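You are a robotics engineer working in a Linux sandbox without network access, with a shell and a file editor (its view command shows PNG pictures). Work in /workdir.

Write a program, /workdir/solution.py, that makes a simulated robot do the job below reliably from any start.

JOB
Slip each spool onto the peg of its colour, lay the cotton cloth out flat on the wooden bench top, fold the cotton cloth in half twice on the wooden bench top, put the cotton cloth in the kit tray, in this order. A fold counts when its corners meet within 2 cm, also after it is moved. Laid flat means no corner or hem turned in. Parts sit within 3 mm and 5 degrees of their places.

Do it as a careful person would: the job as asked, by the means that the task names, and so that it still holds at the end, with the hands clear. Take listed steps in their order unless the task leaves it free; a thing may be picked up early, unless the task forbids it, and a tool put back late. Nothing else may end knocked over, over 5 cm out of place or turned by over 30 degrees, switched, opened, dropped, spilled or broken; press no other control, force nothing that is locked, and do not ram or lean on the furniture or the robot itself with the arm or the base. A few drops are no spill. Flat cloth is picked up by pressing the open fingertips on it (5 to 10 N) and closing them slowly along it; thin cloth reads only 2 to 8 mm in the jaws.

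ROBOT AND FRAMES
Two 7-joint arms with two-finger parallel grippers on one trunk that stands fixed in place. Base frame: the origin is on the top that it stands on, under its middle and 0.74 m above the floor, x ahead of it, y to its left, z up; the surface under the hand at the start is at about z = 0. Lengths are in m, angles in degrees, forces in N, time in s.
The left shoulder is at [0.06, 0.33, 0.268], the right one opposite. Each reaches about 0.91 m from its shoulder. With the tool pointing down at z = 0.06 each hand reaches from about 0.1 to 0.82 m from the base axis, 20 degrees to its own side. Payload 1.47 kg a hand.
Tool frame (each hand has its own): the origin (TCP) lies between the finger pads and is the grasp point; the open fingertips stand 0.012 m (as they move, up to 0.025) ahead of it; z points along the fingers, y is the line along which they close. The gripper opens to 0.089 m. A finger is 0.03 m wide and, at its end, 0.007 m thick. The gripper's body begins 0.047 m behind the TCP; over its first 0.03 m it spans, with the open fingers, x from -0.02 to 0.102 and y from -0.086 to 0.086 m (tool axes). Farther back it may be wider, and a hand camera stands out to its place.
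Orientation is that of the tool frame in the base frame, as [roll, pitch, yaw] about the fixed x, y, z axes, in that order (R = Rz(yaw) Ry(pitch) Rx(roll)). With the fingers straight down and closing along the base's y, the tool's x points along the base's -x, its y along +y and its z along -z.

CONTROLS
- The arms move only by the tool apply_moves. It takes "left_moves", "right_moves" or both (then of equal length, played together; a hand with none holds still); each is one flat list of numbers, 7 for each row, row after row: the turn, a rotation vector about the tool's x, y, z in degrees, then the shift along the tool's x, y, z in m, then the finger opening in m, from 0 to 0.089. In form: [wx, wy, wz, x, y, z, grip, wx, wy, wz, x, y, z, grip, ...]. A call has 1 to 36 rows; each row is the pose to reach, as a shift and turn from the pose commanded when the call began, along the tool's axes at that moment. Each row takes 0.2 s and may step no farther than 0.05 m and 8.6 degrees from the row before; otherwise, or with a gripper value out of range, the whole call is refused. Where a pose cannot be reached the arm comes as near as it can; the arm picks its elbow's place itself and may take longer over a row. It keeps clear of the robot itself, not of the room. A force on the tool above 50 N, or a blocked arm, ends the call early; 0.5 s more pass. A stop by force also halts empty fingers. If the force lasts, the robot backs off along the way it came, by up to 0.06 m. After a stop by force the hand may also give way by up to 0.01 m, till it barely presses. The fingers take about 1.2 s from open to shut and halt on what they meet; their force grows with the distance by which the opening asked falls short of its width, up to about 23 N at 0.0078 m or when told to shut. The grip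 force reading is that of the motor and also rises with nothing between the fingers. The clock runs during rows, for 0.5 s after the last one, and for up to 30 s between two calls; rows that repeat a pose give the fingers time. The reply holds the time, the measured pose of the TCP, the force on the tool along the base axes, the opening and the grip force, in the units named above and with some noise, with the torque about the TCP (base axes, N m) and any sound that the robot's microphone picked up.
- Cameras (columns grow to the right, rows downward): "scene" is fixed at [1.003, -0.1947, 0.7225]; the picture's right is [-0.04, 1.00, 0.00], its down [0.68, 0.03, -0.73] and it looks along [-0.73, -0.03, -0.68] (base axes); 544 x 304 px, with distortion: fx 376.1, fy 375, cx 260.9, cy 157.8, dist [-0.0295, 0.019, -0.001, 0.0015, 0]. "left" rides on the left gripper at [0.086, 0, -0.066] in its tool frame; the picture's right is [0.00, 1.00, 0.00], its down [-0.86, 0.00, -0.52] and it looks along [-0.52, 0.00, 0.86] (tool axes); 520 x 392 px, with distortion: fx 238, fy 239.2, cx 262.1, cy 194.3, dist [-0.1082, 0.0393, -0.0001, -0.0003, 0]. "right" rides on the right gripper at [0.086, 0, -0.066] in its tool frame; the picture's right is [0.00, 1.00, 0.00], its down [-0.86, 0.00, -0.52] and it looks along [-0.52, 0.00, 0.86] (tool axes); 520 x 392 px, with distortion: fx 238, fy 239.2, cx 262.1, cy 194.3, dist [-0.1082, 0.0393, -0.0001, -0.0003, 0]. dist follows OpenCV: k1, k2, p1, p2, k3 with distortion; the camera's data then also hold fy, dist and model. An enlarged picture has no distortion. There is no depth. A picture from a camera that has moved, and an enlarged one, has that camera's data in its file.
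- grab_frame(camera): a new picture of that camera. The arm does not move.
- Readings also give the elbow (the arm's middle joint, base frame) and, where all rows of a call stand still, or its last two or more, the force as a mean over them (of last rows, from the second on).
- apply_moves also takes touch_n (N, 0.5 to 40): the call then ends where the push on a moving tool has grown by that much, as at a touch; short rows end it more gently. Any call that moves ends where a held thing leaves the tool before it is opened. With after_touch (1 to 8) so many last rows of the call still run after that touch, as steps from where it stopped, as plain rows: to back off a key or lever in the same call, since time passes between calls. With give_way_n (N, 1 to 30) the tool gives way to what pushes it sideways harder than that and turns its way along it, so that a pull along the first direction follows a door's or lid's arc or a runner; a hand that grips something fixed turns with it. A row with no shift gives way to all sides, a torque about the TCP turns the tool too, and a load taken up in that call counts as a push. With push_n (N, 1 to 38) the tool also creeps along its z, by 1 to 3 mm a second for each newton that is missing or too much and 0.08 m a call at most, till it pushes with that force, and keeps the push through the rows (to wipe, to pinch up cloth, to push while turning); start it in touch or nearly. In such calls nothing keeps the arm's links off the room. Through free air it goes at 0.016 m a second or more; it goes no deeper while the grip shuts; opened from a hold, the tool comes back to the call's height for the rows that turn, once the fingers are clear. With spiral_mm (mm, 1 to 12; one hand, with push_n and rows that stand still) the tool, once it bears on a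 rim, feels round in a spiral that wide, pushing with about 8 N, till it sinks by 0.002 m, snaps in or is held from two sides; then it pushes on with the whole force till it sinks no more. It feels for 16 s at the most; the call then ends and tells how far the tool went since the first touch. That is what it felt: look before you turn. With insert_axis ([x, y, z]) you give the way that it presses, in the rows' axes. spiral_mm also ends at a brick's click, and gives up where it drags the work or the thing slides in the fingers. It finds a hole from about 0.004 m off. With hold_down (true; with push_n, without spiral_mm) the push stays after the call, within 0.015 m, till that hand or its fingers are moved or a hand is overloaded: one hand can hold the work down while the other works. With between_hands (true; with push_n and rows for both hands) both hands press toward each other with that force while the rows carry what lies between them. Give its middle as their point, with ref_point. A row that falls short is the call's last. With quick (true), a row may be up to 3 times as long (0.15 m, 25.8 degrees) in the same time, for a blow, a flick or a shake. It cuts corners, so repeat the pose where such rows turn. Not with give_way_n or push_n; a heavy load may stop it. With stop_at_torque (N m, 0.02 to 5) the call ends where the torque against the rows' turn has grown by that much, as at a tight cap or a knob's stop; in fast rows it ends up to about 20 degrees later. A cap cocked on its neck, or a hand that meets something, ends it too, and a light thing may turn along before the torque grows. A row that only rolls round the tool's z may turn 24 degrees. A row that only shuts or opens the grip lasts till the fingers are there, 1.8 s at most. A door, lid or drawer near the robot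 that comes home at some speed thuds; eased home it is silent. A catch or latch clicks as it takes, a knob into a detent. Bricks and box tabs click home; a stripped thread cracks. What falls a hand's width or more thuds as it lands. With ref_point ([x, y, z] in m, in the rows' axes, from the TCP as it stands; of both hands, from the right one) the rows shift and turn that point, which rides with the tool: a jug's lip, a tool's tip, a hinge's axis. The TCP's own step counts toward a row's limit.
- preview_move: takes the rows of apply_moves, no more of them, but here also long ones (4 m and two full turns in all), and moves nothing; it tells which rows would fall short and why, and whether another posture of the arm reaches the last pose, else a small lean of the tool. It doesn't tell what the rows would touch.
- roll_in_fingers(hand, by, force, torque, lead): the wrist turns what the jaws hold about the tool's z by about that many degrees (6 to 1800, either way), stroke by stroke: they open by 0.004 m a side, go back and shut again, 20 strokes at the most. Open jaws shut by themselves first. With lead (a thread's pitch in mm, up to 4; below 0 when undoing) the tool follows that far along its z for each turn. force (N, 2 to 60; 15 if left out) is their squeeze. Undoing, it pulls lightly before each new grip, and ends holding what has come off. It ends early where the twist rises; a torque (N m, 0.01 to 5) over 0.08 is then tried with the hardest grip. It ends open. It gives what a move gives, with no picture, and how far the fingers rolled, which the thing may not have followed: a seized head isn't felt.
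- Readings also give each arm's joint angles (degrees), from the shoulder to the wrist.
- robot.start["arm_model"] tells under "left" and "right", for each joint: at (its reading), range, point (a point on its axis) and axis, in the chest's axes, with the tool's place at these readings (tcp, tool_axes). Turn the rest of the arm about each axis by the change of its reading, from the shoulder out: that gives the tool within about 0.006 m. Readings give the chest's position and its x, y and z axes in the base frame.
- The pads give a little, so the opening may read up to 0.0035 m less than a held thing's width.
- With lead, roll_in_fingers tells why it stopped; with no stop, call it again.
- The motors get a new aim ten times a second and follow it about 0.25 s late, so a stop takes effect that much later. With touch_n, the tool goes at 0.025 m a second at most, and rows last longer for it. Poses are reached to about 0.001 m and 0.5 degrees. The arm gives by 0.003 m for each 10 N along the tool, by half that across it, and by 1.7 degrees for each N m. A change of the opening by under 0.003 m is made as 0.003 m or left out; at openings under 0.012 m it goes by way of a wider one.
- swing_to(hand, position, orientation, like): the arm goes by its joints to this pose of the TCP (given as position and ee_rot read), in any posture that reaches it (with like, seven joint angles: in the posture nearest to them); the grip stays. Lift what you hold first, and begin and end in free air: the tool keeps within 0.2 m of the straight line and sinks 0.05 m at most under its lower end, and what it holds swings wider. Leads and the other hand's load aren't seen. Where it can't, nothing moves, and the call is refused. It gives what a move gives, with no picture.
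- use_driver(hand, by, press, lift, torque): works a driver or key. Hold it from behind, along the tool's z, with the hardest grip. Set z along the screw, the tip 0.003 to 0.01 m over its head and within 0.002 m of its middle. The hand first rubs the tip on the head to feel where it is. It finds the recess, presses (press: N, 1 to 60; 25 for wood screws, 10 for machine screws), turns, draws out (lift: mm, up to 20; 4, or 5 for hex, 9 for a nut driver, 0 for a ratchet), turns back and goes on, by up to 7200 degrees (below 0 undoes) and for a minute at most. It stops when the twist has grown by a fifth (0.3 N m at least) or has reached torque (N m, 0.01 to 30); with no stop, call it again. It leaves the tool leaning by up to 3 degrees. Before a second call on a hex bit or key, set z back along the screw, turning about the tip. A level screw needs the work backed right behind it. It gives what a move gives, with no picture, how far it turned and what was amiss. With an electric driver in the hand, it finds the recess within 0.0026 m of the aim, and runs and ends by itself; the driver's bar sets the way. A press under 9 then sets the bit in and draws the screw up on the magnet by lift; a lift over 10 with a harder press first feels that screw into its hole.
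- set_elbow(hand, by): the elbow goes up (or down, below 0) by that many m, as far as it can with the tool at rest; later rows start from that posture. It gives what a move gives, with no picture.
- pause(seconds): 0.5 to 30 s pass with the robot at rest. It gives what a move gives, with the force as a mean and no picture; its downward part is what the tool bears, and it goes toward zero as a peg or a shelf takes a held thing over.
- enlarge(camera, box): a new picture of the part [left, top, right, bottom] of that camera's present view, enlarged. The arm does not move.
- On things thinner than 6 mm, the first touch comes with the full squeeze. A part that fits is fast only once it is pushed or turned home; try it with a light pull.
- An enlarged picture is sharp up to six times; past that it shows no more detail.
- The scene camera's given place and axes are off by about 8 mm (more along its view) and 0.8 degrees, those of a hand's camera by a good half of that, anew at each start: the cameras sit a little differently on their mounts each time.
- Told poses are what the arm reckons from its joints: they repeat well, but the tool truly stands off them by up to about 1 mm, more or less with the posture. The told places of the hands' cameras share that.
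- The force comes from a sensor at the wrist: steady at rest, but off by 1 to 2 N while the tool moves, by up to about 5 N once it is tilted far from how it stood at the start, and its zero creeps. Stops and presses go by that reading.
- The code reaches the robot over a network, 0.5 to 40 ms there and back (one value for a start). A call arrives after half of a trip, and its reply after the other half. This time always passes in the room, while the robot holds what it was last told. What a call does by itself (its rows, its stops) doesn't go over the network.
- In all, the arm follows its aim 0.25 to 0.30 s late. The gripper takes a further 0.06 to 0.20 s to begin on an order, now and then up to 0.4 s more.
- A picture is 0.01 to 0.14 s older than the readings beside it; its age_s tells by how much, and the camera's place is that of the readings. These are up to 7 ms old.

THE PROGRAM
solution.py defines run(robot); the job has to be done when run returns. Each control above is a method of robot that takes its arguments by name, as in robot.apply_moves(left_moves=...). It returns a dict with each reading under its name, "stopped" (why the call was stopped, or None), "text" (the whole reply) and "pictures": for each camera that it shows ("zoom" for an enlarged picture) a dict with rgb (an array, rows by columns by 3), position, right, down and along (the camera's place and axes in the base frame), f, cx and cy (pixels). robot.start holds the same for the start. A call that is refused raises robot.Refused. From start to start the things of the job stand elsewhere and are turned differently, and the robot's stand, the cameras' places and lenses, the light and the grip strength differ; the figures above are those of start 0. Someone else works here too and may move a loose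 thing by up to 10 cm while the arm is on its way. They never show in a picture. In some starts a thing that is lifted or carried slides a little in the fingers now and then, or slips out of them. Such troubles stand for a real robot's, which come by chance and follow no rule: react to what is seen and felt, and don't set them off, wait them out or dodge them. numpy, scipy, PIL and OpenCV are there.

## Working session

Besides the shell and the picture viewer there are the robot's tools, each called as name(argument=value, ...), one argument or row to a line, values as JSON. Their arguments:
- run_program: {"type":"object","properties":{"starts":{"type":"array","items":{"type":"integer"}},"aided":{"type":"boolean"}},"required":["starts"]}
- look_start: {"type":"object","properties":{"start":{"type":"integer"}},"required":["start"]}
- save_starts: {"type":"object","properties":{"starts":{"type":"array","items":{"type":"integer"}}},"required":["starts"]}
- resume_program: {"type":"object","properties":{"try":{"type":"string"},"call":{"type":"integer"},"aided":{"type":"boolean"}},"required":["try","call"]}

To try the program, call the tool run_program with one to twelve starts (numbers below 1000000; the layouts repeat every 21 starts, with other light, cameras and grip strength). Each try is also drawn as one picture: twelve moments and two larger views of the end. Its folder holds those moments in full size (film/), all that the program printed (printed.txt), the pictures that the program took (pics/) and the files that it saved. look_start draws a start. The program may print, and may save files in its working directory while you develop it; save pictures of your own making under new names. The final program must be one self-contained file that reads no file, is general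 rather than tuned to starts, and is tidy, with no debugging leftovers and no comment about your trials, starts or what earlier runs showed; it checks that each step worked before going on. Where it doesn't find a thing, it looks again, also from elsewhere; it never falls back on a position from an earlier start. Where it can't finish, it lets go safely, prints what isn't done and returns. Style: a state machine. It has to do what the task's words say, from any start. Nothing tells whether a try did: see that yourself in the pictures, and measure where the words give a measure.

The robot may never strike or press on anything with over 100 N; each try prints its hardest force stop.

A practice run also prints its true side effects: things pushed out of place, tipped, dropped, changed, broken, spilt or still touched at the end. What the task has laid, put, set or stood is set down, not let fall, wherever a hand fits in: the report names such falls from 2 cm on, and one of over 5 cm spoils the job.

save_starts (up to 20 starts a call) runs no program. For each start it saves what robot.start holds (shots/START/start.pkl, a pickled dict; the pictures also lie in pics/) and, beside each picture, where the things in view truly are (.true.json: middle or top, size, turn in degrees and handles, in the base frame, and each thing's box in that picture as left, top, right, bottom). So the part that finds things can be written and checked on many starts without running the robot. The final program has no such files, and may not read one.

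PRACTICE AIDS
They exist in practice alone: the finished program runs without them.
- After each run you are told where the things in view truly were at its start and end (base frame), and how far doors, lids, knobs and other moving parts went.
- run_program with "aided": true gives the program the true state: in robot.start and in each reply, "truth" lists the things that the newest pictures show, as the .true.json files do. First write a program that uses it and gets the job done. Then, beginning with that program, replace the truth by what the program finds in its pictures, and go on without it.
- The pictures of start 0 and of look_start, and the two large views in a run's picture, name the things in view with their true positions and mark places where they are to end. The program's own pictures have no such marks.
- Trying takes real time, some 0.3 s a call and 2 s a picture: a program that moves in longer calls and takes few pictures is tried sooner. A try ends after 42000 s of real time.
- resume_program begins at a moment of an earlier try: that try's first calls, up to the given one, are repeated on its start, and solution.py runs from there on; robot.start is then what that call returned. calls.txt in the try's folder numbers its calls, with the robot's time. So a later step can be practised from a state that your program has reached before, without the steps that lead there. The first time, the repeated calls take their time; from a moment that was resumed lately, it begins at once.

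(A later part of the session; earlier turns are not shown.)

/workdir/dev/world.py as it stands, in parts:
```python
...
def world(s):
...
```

```bash
cd /workdir; cat dev/e20.py; echo -------; cat dev/hooks.py; echo ------; cat dev/fake.py; echo -----; cat dev/dry.py; echo ----; cat dev/vis.py dev/world.py dev/tags.py
```

```text
_g3=Rig.gap
Rig.gap=lambda s,b:_g3(s,b)+0.005
def spools(g,V):
    h='left'; u=towards(-10); v=perp(u); c=np.array([0.463,0.331])
    for k,(q,a) in enumerate(zip(([0.507,0.232],[0.514,0.332],[0.38,0.264],[0.422,0.358]),(.09,.03,-.03,-.09))):
        err=np.array([0,-0.0005]); peg=c+0.1275*v+a*u+err
        g.go({h:[dict(p=[*q,0.11],yaw=180,grip=0.056,lean=(0,0)),dict(z=0.052,step=0.03),dict(grip=0.0)]})
        w=g.width(h)
        g.go({h:[dict(z=0.115),dict(p=[*peg,0.115]),dict(z=0.101),dict(rows=2)]})
        st=g.move({h:dict(z=0.05,step=0.004)},touch_n=3); z1=g.position(h)[2]; txt=''
        if z1>0.07:
            g.move({h:dict(z=0.051,step=0.004)},touch_n=9); txt='z2 %s'%g.position(h)[2]
        if g.position(h)[2]>0.07:
            g.move({h:dict(rows=4)},push_n=8,spiral_mm=5); txt+=' '+g.now['text'][-330:].replace('\n',' ')
            if 0.058<g.position(h)[2]<0.092: g.move({h:dict(z=0.05,step=0.004)},touch_n=4)
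        log('SPOOL',k,'err',round(np.linalg.norm(err)*1000,1),'w',w,'z1',z1,'end',(g.position(h)-[*(peg-err),0]).round(4).tolist(),g.force(h).tolist(),txt)
        g.move({h:[dict(grip=0.045),dict(z=0.11)]})
        if k==2 and 0: return
    log('SPOOLS',[(t['centre'],t['tilt']) for t in Dev.truth or [] if 'spool' in t['name']])
def shut(g,h,force=None,shift=None,op=0.05):
    o=dict(push_n=force) if force else {}
    if shift is None: g.move({h:[dict(rows=6 if force else 1),dict(grip=0.0)]},**o)
    else: g.move({h:[dict(rows=6),dict(grip=0.0,by=[*shift,0],rows=int(op/0.012)),dict(rows=2)]},**o)
    for _ in range(2):
        if g.width(h)>0.018: log('RECLOSE',g.width(h)); g.move({h:[dict(rows=2,grip=g.width(h)),dict(grip=0.0)]},**o)
def notch(rgb):
    x=rgb.astype(float); wood=(x[...,0]>1.12*x[...,2])&(x[...,0]>50)
    blue=(x[...,2]>1.15*x[...,0])&(x[...,2]>25)
    stop=blue|(x.max(2)<45)
    H,W=wood.shape; first=np.where(stop.any(0),stop.argmax(0),H)
    depth=np.array([wood[:first[i],i].nonzero()[0].max(initial=0) for i in range(W)])
    mid=depth[int(W*.38):int(W*.68)]; side=np.median(np.r_[depth[int(W*.15):int(W*.35)],depth[int(W*.7):int(W*.9)]])
    return int(np.sort(mid)[-3]-side)
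def run(robot):
    g = Rig(robot); g.right_edge=-0.52
    for h in HANDS:
        P=np.array([0.40,0.3*SIDE[h],0.30,180,0,0,OPEN]); g.swing(h,P,g.posture(h,P))
    V=(START//21)%12; mode=2; sf=4; op=0.05; f2=10; ins=0.014; slope=0.26; f2=9; rel=0; yc=-0.07
    try:
        g.go({'left':dict(z=0.2)}); g.go({'left':dict(p=[0.40,0.3,0.3],yaw=180,lean=(0,0),grip=0.06)})
        yaws={}
        for h,k,hem,side in (('right',2,62,148),('left',3,12,-78)):
            if h=='left': g.go({h:dict(p=[0.35,0.0,0.22],lean=(0,0),yaw=120)})
            turn=wrap(180-side)
            for att in range(3):
                q,cl=spot(op+0.005*att,tcorners()[k],towards(hem),towards(side),0.004*att)
                y=pick_yaw(g,h,q,cl,np.array([0.4,yc+SIDE[h]*0.15]),turn)+180*(h=='right'); yaws[h]=y+turn
                if not pinch(g,{h:(q,y)},op+0.005*att): break
                unpinch(g,[h],op)
            else: raise Trouble('no grip')
            if h=='right': g.go({h:dict(by=[0.01,-0.005,0.01])})
        lay(g,yc,0.225,0.555,yaws,0.27,mode); s=1
        expect(g,[[0.25,0.1,0],[0.25,-0.245,0],[0.58,-0.245,0],[0.58,0.1,0]])
        for h in HANDS: g.level(h)
        smooth(g,1,sf); show('laid1s')
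        for s2 in (-1,1):
            if tcloth()['lies_open']>0.94: break
            s=s2
            for att in range(2):
                lead,rest=ends(s); e=unit(lead[0]-lead[1]); n=perp(e); n*=-s*np.sign(n[0]); spots={}; yaws={}
                for i,h in enumerate(HANDS):
                    q,cl=spot(op+0.005*att,lead[i],-e*SIDE[h],n,0.004*att); y=bearing(e); spots[h]=(q,y); yaws[h]=90
                if not pinch(g,spots,op+0.005*att): break
                unpinch(g,HANDS,op)
            else: raise Trouble('no grip')
            if s<0: lay(g,yc,0.615,0.28,yaws,0.29,mode)
            else: lay(g,yc,0.225,0.555,yaws,0.29,mode)
            for h in HANDS: g.level(h)
            smooth(g,s,sf); show('laid2s')
        show('flat'); op=0.045
        for h in HANDS: g.level(h)
        for att in range(2):
            c=tcorners()[:,:2].copy()
            if type(robot).__name__!='Fake': c[1]=c[0]+c[2]-c[3]
            o=np.argsort(-c[:,1]); mids=[c[o[:2]].mean(0),c[o[2:]].mean(0)]; e=unit(mids[0]-mids[1]); spots={}; yaws={}
            for i,h in enumerate(HANDS):
                q=mids[i]-e*SIDE[h]*0.016; spots[h]=(q,bearing(e)+180); yaws[h]=90
            if not pinch(g,spots,op+0.005*att): break
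            unpinch(g,HANDS,op)
        else: raise Trouble('no grip')
        w=dist(spots['left'][0],spots['right'][0])-0.003; m0=(spots['left'][0]+spots['right'][0])/2; ph0=bearing(spots['left'][0]-spots['right'][0])
        t=towards(0); centre=np.array([0.45,-0.07])
        lay2(g,m0,ph0,centre+t*0.0875,90,t,w,0.155,-20,flip={'left':0,'right':180},splay=0,slope=0.3)
        g.move({h:[dict(grip=0.02),dict(by=[*(t*0.035),0.008],rows=3),dict(z=0.12,lean=(0,0),ease=True)] for h in HANDS})
        d=towards(90); expect(g,[[*(centre-t*0.0875+d*0.175*k),0] for k in (1,-1,-1,1)])
        show('fold1'); c=tcorners(); log('SPREAD fold1',round(1000*max(sorted(dist(a,b) for i,a in enumerate(c) for b in c[:i])[:2])))
        sp=11; mode2=('two','two','two','two','two','two','two','two','kink','kink','one','one')[V]; seed=(0.012,0.022)[V%2]; op2=(0.046,0.052)[V//2%2]-0.004*(V%2); ln=-20; F=7; log('VAR',mode2,seed,op2)
        c=tcorners()[:,:2]; ym=(c[:,1].min()+c[:,1].max())/2; xh=c[:,0].mean(); qh=np.array([xh+(0.018 if mode2=='one' else 0.024),ym]); qc=np.array([xh+0.150,(ym-0.07)/2]); e=d; n=towards(0); fl={'left':0,'right':0}; ph=0
        g.go({h:dict(p=[0.46,-0.08+SIDE[h]*0.17,0.2],lean=(0,0),grip=0.084,ease=True) for h in HANDS})
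        for h in HANDS: g.level(h)
        P=np.array([0.42,-0.20,0.22,ph-8,0,0,0.084]); g.swing('right',P,g.posture('right',P))
        m0=(qc+qh)/2; w=dist(qc,qh); c0=tcorners(); ph=bearing(qc-qh); log('PH',ph,qc,qh); hs=('right',) if mode2=='one' else HANDS
        if mode2=='one': sp=0
        only=lambda ways:{h:ways[h] for h in hs}
        def peek(tag,hs=('right',)):
            for h in hs: pic=zoom(g,h,[172,160,352,300],tag+h[0])
            dd=(tcorners()-c0)[:,:2]; k=notch(pic['rgb']); log('SKIM',tag,(dd@e*1000).round().tolist(),(dd@n*1000).round().tolist(),[(g.width(h),g.squeeze(h)) for h in HANDS],'notch',k); return k
        at=lambda z,grip:only(duo(m0,ph,w,z,key='tip',splay=sp,flip=fl,grip=grip))
        seq=lambda *st:{h:[s[h] for s in st] for h in hs}
        g.go(seq(duo(m0,ph,w+0.03,0.10,splay=sp+3,flip=fl),at(0.024,0.084)))
        for att in range(3):
            g.go(seq(at(0.012,0.084),at(0.006,0.084)))
            g.move({h:[dict(rows=6),dict(grip=0.084-seed-0.006*att)] for h in hs},push_n=F); peek('s')
            g.move(seq(at(0.022,0.080),at(0.026,op2),at(0.026,op2),at(0.014,op2),at(0.006,op2)))
            g.move({h:[dict(rows=6),dict(grip=op2-0.022)] for h in hs},push_n=F)
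            if peek('a',hs)>27 or att==2: break
            g.move({h:[dict(rows=2),dict(grip=op2+seed+0.004,rows=8)] for h in hs},push_n=F); peek('u')
            g.move(seq(at(0.02,op2+seed+0.004),at(0.02,0.084)))
        g.move({h:[dict(z=0.0045-fingertips(np.r_[g.pose(h)[:6],0.0])[2],rows=2),dict(grip=0.0)] for h in hs}); peek('b',hs)
        g.move({h:dict(by=[0,0,0.012],grip=0.0,rows=2) for h in hs}); peek('c')
        for h in HANDS: log('PINCH1',0,0,'w',g.width(h),g.squeeze(h))
        if mode2=='kink':
            g.go({'left':[dict(by=[0,0,-0.008]),dict(grip=0.03,rows=2),dict(by=[0.01,0,0.05]),dict(p=[0.52,0.12,0.2],lean=(0,0),ease=True)]}); hs=('right',); sp=0
        t=towards(90); end=np.array([0.39,0.06]); w-=0.001; top=0.19; kw=dict(splay=sp,flip=fl); zf=0.031
        path=[(0.285,top,0),(0.15,top-0.034,0),(0.10,top-0.058,0.15),(0.045,0.085,0.6),(0.015,zf+0.02,1),(0,zf,1)]; start=end-t*path[0][0]
        g.go(seq(duo(m0,ph,w,top+0.02,step=0.025,ease=True,**kw),duo(start,0,w,top+0.02,step=0.03,ease=True,**kw),duo(start,0,w,top+0.01,ease=True,rows=4,**kw))); show('hanging')
        g.go(seq(*[duo(end-t*s,0,w,hh,t*ln*k,step=0.022,ease=k<0.1,**kw) for s,hh,k in path])); spread('down2')
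        centre=end-t*0.08; expect(g,[[*(centre-towards(0)*0.0875-t*0.0875),0]]*4); h=hs[0]; held=g.pose(h); up=-tool_axes(*held[3:6])[:,2]
        g.move({h:[dict(grip=0.028),dict(by=-tool_axes(*g.pose(h)[3:6])[:,2]*0.04,rows=3),dict(z=0.12,lean=-SIDE[h]*towards(0)*12)] for h in hs})
        g.go({'left':dict(p=[0.46,0.16,0.2],lean=(0,0),ease=True)}); g.go({'right':dict(p=[0.42,-0.32,0.2],lean=(0,0),yaw=-50)}); g.level('left')
        g.go({'left':dict(p=[0.40,centre[1]+0.02,0.30],yaw=180,lean=(12,0),ease=True,grip=0.06)}); zoom(g,'left',[150,80,410,276],'fold2'); spread('fold2')
        if h=='left':
            opr=0.04; g.go({h:[dict(p=held[:3]+up*0.07,yaw=held[3],lean=held[4:6],grip=opr),dict(p=held[:3]+up*0.03)]})
            zt=max(held[2],0.002-fingertips(np.r_[held[:6],opr])[2]); g.go({h:dict(p=[*held[:2],zt],step=0.015)})
            g.move({h:[dict(rows=1),dict(grip=0.0,z=held[2]-0.001,rows=4),dict(rows=2)]})
            g.move({h:dict(by=[0,0,0.015],grip=0.0,rows=2)}); log('PINCH1',0,0,'w',g.width(h),g.squeeze(h))
            t=towards(60); end=np.array([0.49,0.10]); y=held[3]+15; P=lambda s,z:[*(end-t*s),z]
            g.go({h:[dict(p=P(0.2,0.29),yaw=y,lean=(0,0),step=0.03,ease=True),dict(p=P(0.36,0.28),step=0.03,ease=True),dict(rows=4)]}); spread('hangC')
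            g.go({h:[dict(p=P(s,z),lean=-20*k*t,step=0.025,ease=k<0.1) for s,z,k in ((0.36,0.262,0),(0.2,0.222,0),(0.09,0.14,0.5),(0.02,0.06,1),(0,0.033,1))]}); spread('down3')
            g.move({h:[dict(grip=0.03,rows=2),dict(by=[0,0,0.03],rows=2),dict(z=0.14,lean=(0,0))]})
            g.go({h:dict(p=[0.42,0.03,0.30],yaw=180,lean=(12,0),ease=True,grip=0.06)}); zoom(g,h,[150,80,410,276],'fold3'); spread('carried')
    except Trouble as e:
        import traceback; log('TROUBLE',e,traceback.format_exc().split('\n')[1])
    log('real',time.time()-Dev.t0)
-------

# ---- development hooks (not part of the final program)
import os, pickle, time
START = int(os.getcwd().split('start')[-1].split('_')[0])
_LOG = open('log.txt', 'w')
def log(*a): print(*a, file=_LOG, flush=True)
print_ = print
class Dev: t = 0; texts = 0; n = 0; truth = None; t0 = time.time(); tag = ''
def tcloth():
    for t in Dev.truth or []:
        if 'cloth' in t['name']: return t
def tcorners(): return np.array(tcloth()['own_corners'])
def show(tag=''):
    c = tcloth()
    log('TRUE', tag, 'call', Dev.n, c and ' '.join(','.join(str(int(round(x*1000))) for x in p) for p in c['own_corners']), c and c['lies_open'], c and c['top_z'])
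_call = Rig.call
def _logged(self, control, **kw):
    if Dev.n == 0: Dev.truth = self.robot.start.get('truth')
    r = _call(self, control, **kw)
    Dev.n += 1
    if r.get('truth'): Dev.truth = r['truth']
    if r.get('pictures'):
        for name, pic in r['pictures'].items():
            pickle.dump(dict(pic=pic, cam=kw.get('camera'), truth=Dev.truth, r={k: v for k, v in self.now.items() if k not in ('pictures', 'truth', 'text', 'arm_model')}), open(f"k{Dev.n:03d}_{Dev.tag}_{name[0]}{kw.get('camera')}.pkl", 'wb'))
    elif 'left_position' in r:
        opt = ' '.join(f'{k}={v}' for k, v in kw.items() if k not in ('left_moves', 'right_moves', 'like', 'position', 'orientation', 'hand'))
        if control=='apply_moves' and r['time_s']-Dev.t>3+0.2*len(kw.get('left_moves') or kw.get('right_moves'))/7 and Dev.texts<0 and 'touch_n' not in kw: Dev.texts+=1; log('TEXT',r.get('text','')[:1500])
        Dev.t=r['time_s']
        for h in HANDS:
            if h + '_moves' in kw or kw.get('hand') == h:
                log(f"  [{Dev.n}] t={r['time_s']} {h[0]} p={self.position(h).round(4).tolist()} o={[round(x) for x in self.pose(h)[3:6]]} F={r[h+'_force']} w={self.width(h)} gf={self.squeeze(h)} j={[round(x) for x in self.joints(h)]} {opt} {'STOP '+r['stopped'][11:90] if r['stopped'] else ''}")
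    return r
Rig.call = _logged
def expect(g, corners):
    if type(g.robot).__name__ == 'Fake':
        tcloth()['own_corners'] = tcloth()['corners'] = corners; tcloth()['lies_open'] = 0.9
def frame(g,cam,tag): Dev.tag=tag; return g.call('grab_frame',camera=cam)['pictures'][cam]
def zoom(g,cam,box,tag): Dev.tag=tag; return g.call('enlarge',camera=cam,box=box)['pictures']['zoom']
_inv, _gap, _move = Arm.inverse, Rig.gap, Rig.move
def _inv2(self, q, position, rot, steps=12):
    r = _inv(self, q, position, rot, steps)
    if r is None: Dev.why = ('IK', self.hand, np.round(position, 3).tolist(), np.round(rot[:, 2], 2).tolist(), np.round(q).tolist())
    return r
def _gap2(self, balls):
    v = _gap(self, balls)
    if v < 0:
        R = Arm.RADII; D = np.linalg.norm(balls['left'][:, None] - balls['right'], axis=2) - R[:, None] - R
        Dev.why = ('gap', round(v, 3), 'arms', round(D.min(), 3), [int(i) for i in np.unravel_index(D.argmin(), D.shape)], 'wall', [round((b[:, 0] - R).min() - Rig.REAR_LIMIT, 3) for b in balls.values()], [b[-1].round(2).tolist() for b in balls.values()])
    return v
def _move2(self, ways, **o):
    try: return _move(self, ways, **o)
    except Trouble as e:
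        if 'safe' in str(e): log('WHY', Dev.why)
        raise
Arm.inverse, Rig.gap, Rig.move = _inv2, _gap2, _move2
------
# kinematic stand-in for the robot, to catch planning errors offline
import pickle,numpy as np,json,glob,os,sys
from scipy.spatial.transform import Rotation
class Fake:
    class Refused(Exception): pass
    def __init__(s,n,ns):
        s.start=pickle.load(open(f'/workdir/shots/{n}/start.pkl','rb')); s.ns=ns
        s.start['truth']=json.load(open(f'/workdir/shots/{n}/pics/000_scene.true.json'))['things']
        s.r=dict(s.start); s.r['pictures']={}
        s.arm={h:ns['Arm'](h,s.start['arm_model'][h],np.array(s.start['chest position'])) for h in ('left','right')}
    def _set(s,h,p,R,q):
        s.r[h+'_position']=list(p); s.r[h+'_ee_rot']=list(Rotation.from_matrix(R).as_euler('xyz',degrees=True)); s.r[h+'_joint angles']=list(q)
    def swing_to(s,hand,position,orientation,like):
        s._set(hand,position,Rotation.from_euler('xyz',orientation,degrees=True).as_matrix(),like); s.r['time_s']+=3.5; return dict(s.r)
    def apply_moves(s,left_moves=None,right_moves=None,**o):
        for h,m in (('left',left_moves),('right',right_moves)):
            if m is None: continue
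            m=np.array(m).reshape(-1,7); p0=np.array(s.r[h+'_position']); R0=Rotation.from_euler('xyz',s.r[h+'_ee_rot'],degrees=True).as_matrix(); q=np.array(s.r[h+'_joint angles'])
            pp,Rp=p0,R0
            for row in m:
                p=p0+R0@row[3:6]; R=R0@Rotation.from_rotvec(row[:3],degrees=True).as_matrix()
                assert np.linalg.norm(p-pp)<=0.05 and s.ns['turn_between'](R,Rp)<=8.6,('row too long',np.linalg.norm(p-pp),s.ns['turn_between'](R,Rp))
                q2=s.arm[h].inverse(q,p,R,30); q=q if q2 is None else q2; pp,Rp=p,R
            s._set(h,p,R,q); s.r[h+'_width']=max(m[-1,6],0.002); s.r[h+'_gripper_force']=22 if m[-1,6]==0 else 0
        s.r['time_s']=round(s.r['time_s']+0.5+0.2*(len(left_moves or right_moves)//7),1); return dict(s.r)
    def set_elbow(s,hand,by):
        p=np.array(s.r[hand+'_position']); R=Rotation.from_euler('xyz',s.r[hand+'_ee_rot'],degrees=True).as_matrix(); q=np.array(s.r[hand+'_joint angles'])
        for _ in range(60):
            q2=q.copy(); q2[2]*=0.8; q2=s.arm[hand].inverse(q2,p,R,30); q=q if q2 is None else q2
        s._set(hand,p,R,q); s.r['time_s']+=2; return dict(s.r)
    def pause(s,seconds): return dict(s.r)
    def grab_frame(s,camera): return dict(stopped=None,pictures={camera:s.start['pictures'][camera]})
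    def enlarge(s,camera,box): return dict(stopped=None,pictures={'zoom':s.start['pictures'][camera]})
def load(n,path='/workdir/solution.py'):
    os.makedirs(f'/tmp/start{n}',exist_ok=True); os.chdir(f'/tmp/start{n}')
    ns={}; exec(compile(open(path).read(),path,'exec'),ns); return ns
-----
import sys,time; sys.path.insert(0,'/workdir/dev')
from fake import *
n=int(sys.argv[1]); ns=load(n); f=Fake(n%21 if n>39 else n,ns); t=time.time(); ns['run'](f); print('cpu',time.time()-t); print(open('log.txt').read()[-int(sys.argv[2]) if len(sys.argv)>2 else -3000:])
----
import pickle,glob,sys,os,numpy as np,cv2,time,json
ns={}
exec(''.join(open(f).read() for f in sorted(glob.glob('/workdir/src/*.py'))),ns); globals().update(ns)
np.set_printoptions(precision=3,suppress=True,linewidth=200)
def load(f,fix=None):
    d=pickle.load(open(f,'rb')); h=d.get('cam') or ('left' if 'left' in f[-10:] else 'right' if 'right' in f[-10:] else 'scene')
    w=wood_colour(d['pic']['rgb']); w=d.get('wood',np.array([205.,171,140])) if w is None else w
    if fix is None: fix=d.get('fix',np.zeros(6))
    v=View(d['pic'],Rotation.from_euler('xyz',d['r'][h+'_ee_rot'],degrees=True).as_matrix() if h!='scene' else np.eye(3),w,fix); v.truth=d['truth']; v.r=d['r']; v.name=f; v.hand=h; return v
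def dirs(run): return sorted(glob.glob(f'/workdir/runs/{run}_start*'),key=lambda d:int(d.split('start')[-1]))
def show(rgb): return np.ascontiguousarray(np.clip(rgb*[205,171,140],0,255).astype(np.uint8))
def montage(ims,cols,scale=1.0,path='/workdir/dev/v.png'):
    ims=[cv2.resize(np.clip(i,0,255).astype(np.uint8),None,fx=scale,fy=scale,interpolation=cv2.INTER_AREA) for i in ims]
    H=max(i.shape[0] for i in ims); W=max(i.shape[1] for i in ims)
    ims=[cv2.copyMakeBorder(i if i.ndim==3 else np.dstack([i]*3),0,H-i.shape[0],0,W-i.shape[1],0,0) for i in ims]
    while len(ims)%cols: ims.append(ims[0]*0)
    cv2.imwrite(path,np.vstack([np.hstack(ims[i:i+cols]) for i in range(0,len(ims),cols)])[...,::-1])
if os.path.exists('/workdir/dev/v.png'): os.remove('/workdir/dev/v.png')
import json,numpy as np,glob
def world(s):
    s%=21; T=[]
    for f in glob.glob(f'/workdir/shots/{s}/pics/*.true.json')+glob.glob(f'/workdir/shots/{s+21}/pics/*.true.json'): T+=json.load(open(f))['things']
    t=[x for x in T if x['name']=='kit tray' and 'centre' in x][0]; b=([x for x in T if 'bench' in x['name']]+[dict(top=[.218,.2])])[0]; c=[x for x in T if 'cloth' in x['name']]
    sp=[]
    for x in T:
        if 'spool' in x['name'] and x['centre'][:2] not in sp: sp.append(x['centre'][:2])
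    return dict(tray=np.array(t['centre'][:2]),yaw=t['yaw'],front=b['top'][0]+.4025,right=b['top'][1]-.7,cloth=c[0] if c else None,spools=sp)
import sys,glob,cv2,numpy as np,pickle,os
# tags.py RUN starts(comma|all) tag[,tag] cols scale
run,starts,tags,cols,sc=sys.argv[1],sys.argv[2],sys.argv[3].split(','),int(sys.argv[4]),float(sys.argv[5])
ds=sorted(glob.glob(f'runs/{run}_start*'),key=lambda d:int(d.split('start')[-1])) if starts=='all' else [f'runs/{run}_start{s}' for s in starts.split(',')]
ims=[]
for d in ds:
    fs=sorted(f for t in tags for f in glob.glob(f'{d}/k*_{t}*.pkl'))
    row=[]
    for f in fs:
        x=pickle.load(open(f,'rb'))['pic']['rgb'][...,::-1]; x=cv2.copyMakeBorder(x[:392,:520],0,392-min(392,x.shape[0]),0,0,0)
        x=cv2.resize(x,None,fx=sc,fy=sc,interpolation=cv2.INTER_AREA)
        cv2.putText(x,d.split('start')[-1]+' '+os.path.basename(f)[1:-4],(3,13),0,0.42,(0,0,255),1); row.append(x)
    if cols<0:
        row=row[:-cols]
        while row and len(row)<-cols: row.append(row[0]*0)
    ims+=row
cols=abs(cols)
while len(ims)%cols: ims.append(ims[0]*0)
cv2.imwrite('dev/v.png',np.vstack([np.hstack(ims[i:i+cols]) for i in range(0,len(ims),cols)])); print(len(ims))
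```

```bash
cd /workdir; tail -32 dev/e17.py; cat > /tmp/w.py <<'E'
import sys; sys.path.insert(0,'/workdir/dev')
from world import *
for s in range(21):
    w=world(s); c=w['cloth']
    print(s,w['tray'].round(3),round(w['yaw']),round(w['front'],2),round(w['right'],2),np.round(np.array(c['own_corners'])[:,:2],2).tolist() if c else None, np.round(w['spools'],2).tolist())
E
python3 /tmp/w.py
```

```text
            for h in hs: zoom(g,h,[172,160,352,300],tag+h[0])
            dd=(tcorners()-c0)[:,:2]; log('SKIM',tag,(dd@e*1000).round().tolist(),(dd@n*1000).round().tolist(),[(g.width(h),g.squeeze(h)) for h in HANDS])
        g.go(chain(duo(m0,ph,w+0.03,0.10,splay=sp+3,flip=fl),duo(m0,ph,w,0.024,key='tip',splay=sp,flip=fl),duo(m0,ph,w,0.007,key='tip',splay=sp,flip=fl)))
        g.move({h:[dict(rows=6),dict(grip=mid2)] for h in HANDS},push_n=F); peek('a',HANDS)
        if mid2:
            zs={h:0.0015-fingertips(np.r_[g.pose(h)[:6],0.0])[2]+0.0015 for h in HANDS}
            g.move({h:[dict(z=zs[h]+0.001,rows=2),dict(grip=0.0)] for h in HANDS}); peek('b')
        g.move({h:dict(by=[0,0,0.006],grip=0.0,rows=2) for h in HANDS})
        for _ in range(2):
            bad=[h for h in HANDS if g.width(h)>0.009]
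            if not bad: break
            peek('j'); g.move({h:[dict(grip=0.028),dict(by=[0,0,-0.003],rows=2)] for h in bad}); peek('o'); g.move({h:[dict(rows=1),dict(grip=0.0)] for h in bad}); peek('r'); g.move({h:dict(by=[0,0,0.003],grip=0.0,rows=2) for h in bad})
        for h in HANDS: log('PINCH1',0,0,'w',g.width(h),g.squeeze(h))
        t=towards(90); centre=np.array([0.42,-0.03]); hang=0.148
        lay2(g,m0,ph,centre+t*(0.0875-0.01),0,t,w-0.001,hang,ln,zf=0.031,splay=sp,slope=slope,flip=fl); spread('down2'); peek('d')
        expect(g,[[*(centre-towards(0)*0.0875-t*0.0875),0]]*4); h='left'; held=g.pose(h); up=-tool_axes(*held[3:6])[:,2]
        g.move({h:[dict(grip=0.028),dict(by=-tool_axes(*g.pose(h)[3:6])[:,2]*0.04,rows=3),dict(z=0.12,lean=-SIDE[h]*towards(0)*12)] for h in HANDS}); peek('u')
        g.go({'left':dict(by=[0,0.1,0.08],lean=(0,0),ease=True)}); g.go({'right':dict(p=[0.40,-0.2,0.25],lean=(0,0))})
        g.go({h:dict(p=[0.42,centre[1]+0.05,0.30],yaw=180,lean=(12,0),ease=True,grip=0.06)}); zoom(g,h,[110,10,410,236],'fold2'); spread('fold2')
        opr=0.04; g.go({h:[dict(p=held[:3]+up*0.07,yaw=held[3],lean=held[4:6],grip=opr),dict(p=held[:3]+up*0.03)]}); peek('g',['left'])
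        zt=max(held[2],0.002-fingertips(np.r_[held[:6],opr])[2]); g.go({h:dict(p=[*held[:2],zt],step=0.015)})
        g.move({h:[dict(rows=1),dict(grip=0.0,z=held[2]-0.001,rows=4),dict(rows=2)]}); peek('h',['left'])
        g.move({h:dict(by=[0,0,0.015],grip=0.0,rows=2)}); log('PINCH1',0,0,'w',g.width(h),g.squeeze(h)); spread('lifted')
        zc=0.072; y=held[3]; dg=towards(45)
        here=g.position(h)[:2]; goal=np.array([0.458,0.30])+towards(52)*0.095; turn=lambda a:dict(yaw=y+a-45,lean=-25*towards(a+20))
        g.go({h:[dict(p=[*(here+dg*0.01),zc],step=0.02),dict(p=[*(here+towards(75)*0.05),zc],**turn(65),step=0.025),dict(p=[0.45,0.20,zc],**turn(80),step=0.025),dict(p=[*(goal-towards(50)*0.11),zc],**turn(55),step=0.025)]}); spread('mid')
        g.go({h:[dict(p=[*(goal-towards(40)*0.04),0.065],**turn(38),step=0.02),dict(tip=[*goal,0.012],step=0.015)]}); spread('down3')
        g.move({h:[dict(grip=0.03,rows=2),dict(by=[0,0,0.03],rows=2),dict(z=0.14,lean=(0,0))]})
        g.go({h:dict(p=[0.42,0.29,0.36],yaw=180,lean=(10,0),ease=True,grip=0.06)}); zoom(g,h,[110,10,410,236],'fold3'); spread('carried')
    except Trouble as e:
        import traceback; log('TROUBLE',e,traceback.format_exc().split('\n')[1])
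    log('real',time.time()-Dev.t0)
0 [0.437 0.026] 166 0.62 -0.82 [[0.12, -0.72], [0.22, -0.7], [0.27, -0.71], [0.18, -0.56]] [[0.4, 0.13], [0.39, 0.03], [0.52, 0.09], [0.48, -0.0]]
1 [0.391 0.366] -94 0.62 -0.47 [[0.24, -0.34], [0.32, -0.32], [0.4, -0.36], [0.31, -0.15]] [[0.3, 0.31], [0.4, 0.32], [0.32, 0.44], [0.41, 0.41], [0.32, 0.44]]
2 [0.458 0.319] 175 0.62 -0.52 [[0.23, -0.41], [0.3, -0.36], [0.43, -0.39], [0.29, -0.22]] [[0.41, 0.41], [0.41, 0.31], [0.54, 0.39], [0.5, 0.3]]
3 [0.349 0.321] -113 0.62 -0.52 [[0.26, -0.47], [0.33, -0.41], [0.37, -0.39], [0.22, -0.31]] [[0.24, 0.3], [0.34, 0.27], [0.3, 0.42], [0.38, 0.35], [0.38, 0.36]]
4 [0.417 0.343] -102 0.62 -0.52 [[0.17, -0.36], [0.27, -0.35], [0.35, -0.41], [0.28, -0.19]] [[0.32, 0.3], [0.42, 0.29], [0.35, 0.43], [0.45, 0.38]]
5 [0.375 0.362] 7 0.62 -0.47 [[0.22, -0.43], [0.29, -0.34], [0.33, -0.33], [0.2, -0.24]] [[0.45, 0.28], [0.42, 0.38], [0.32, 0.27], [0.33, 0.38]]
6 [0.368 0.345] -30 0.57 -0.52 [[0.2, -0.46], [0.28, -0.39], [0.29, -0.36], [0.18, -0.26]] [[0.38, 0.24], [0.42, 0.33], [0.27, 0.31], [0.34, 0.38]]
7 [0.356 0.22 ] 48 0.62 -0.57 [[0.2, -0.45], [0.3, -0.39], [0.41, -0.39], [0.21, -0.27]] [[0.46, 0.2], [0.38, 0.26], [0.37, 0.11], [0.31, 0.2]]
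8 [0.368 0.342] -22 0.62 -0.52 [[0.22, -0.46], [0.3, -0.38], [0.4, -0.38], [0.19, -0.28]] [[0.39, 0.24], [0.42, 0.33], [0.27, 0.29], [0.33, 0.38]]
9 [0.41  0.346] -149 0.62 -0.52 [[0.22, -0.48], [0.31, -0.4], [0.34, -0.4], [0.2, -0.29]] [[0.31, 0.39], [0.37, 0.31], [0.43, 0.45], [0.46, 0.35]]
10 [0.381 0.261] 159 0.62 -0.57 [[0.16, -0.47], [0.25, -0.44], [0.34, -0.43], [0.17, -0.3]] [[0.36, 0.37], [0.33, 0.27], [0.48, 0.31], [0.42, 0.23]]
11 [0.438 0.357] -19 0.62 -0.47 [[0.25, -0.36], [0.33, -0.3], [0.39, -0.29], [0.25, -0.18]] [[0.46, 0.25], [0.49, 0.35], [0.35, 0.3], [0.4, 0.39]]
12 [0.353 0.293] 78 0.62 -0.5 [[0.22, -0.43], [0.31, -0.4], [0.41, -0.43], [0.3, -0.24]] [[0.45, 0.33], [0.35, 0.34], [0.42, 0.21], [0.32, 0.25]]
13 [0.389 0.304] -135 0.62 -0.52 [[0.19, -0.46], [0.28, -0.42], [0.37, -0.45], [0.22, -0.33]] [[0.28, 0.32], [0.36, 0.26], [0.38, 0.41], [0.44, 0.32]]
14 [0.408 0.312] -168 0.62 -0.57 [[0.25, -0.44], [0.32, -0.35], [0.42, -0.35], [0.2, -0.22]] [[0.33, 0.39], [0.36, 0.29], [0.46, 0.4], [0.46, 0.3]]
15 [0.326 0.29 ] 22 0.57 -0.57 [[0.18, -0.44], [0.29, -0.44], [0.34, -0.48], [0.28, -0.26]] [[0.42, 0.23], [0.37, 0.32], [0.29, 0.19], [0.28, 0.29]]
16 [0.417 0.344] 71 0.62 -0.52 [[0.22, -0.48], [0.3, -0.4], [0.37, -0.4], [0.2, -0.29]] [[0.52, 0.37], [0.42, 0.39], [0.47, 0.25], [0.38, 0.31]]
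17 [0.352 0.28 ] -88 0.62 -0.57 [[0.2, -0.49], [0.28, -0.46], [0.35, -0.48], [0.26, -0.3]] [[0.26, 0.22], [0.36, 0.23], [0.27, 0.35], [0.37, 0.33]]
18 [0.454 0.316] -89 0.62 -0.52 [[0.19, -0.43], [0.31, -0.41], [0.42, -0.45], [0.26, -0.25]] [[0.36, 0.26], [0.46, 0.27], [0.37, 0.38], [0.47, 0.36]]
19 [0.411 0.288] -106 0.62 -0.57 [[0.23, -0.49], [0.31, -0.42], [0.42, -0.44], [0.25, -0.28]] [[0.31, 0.25], [0.41, 0.24], [0.35, 0.38], [0.44, 0.33]]
20 [0.463 0.331] -10 0.62 -0.52 [[0.19, -0.37], [0.28, -0.34], [0.39, -0.39], [0.23, -0.18]] [[0.51, 0.23], [0.51, 0.33], [0.38, 0.26], [0.42, 0.36]]
```

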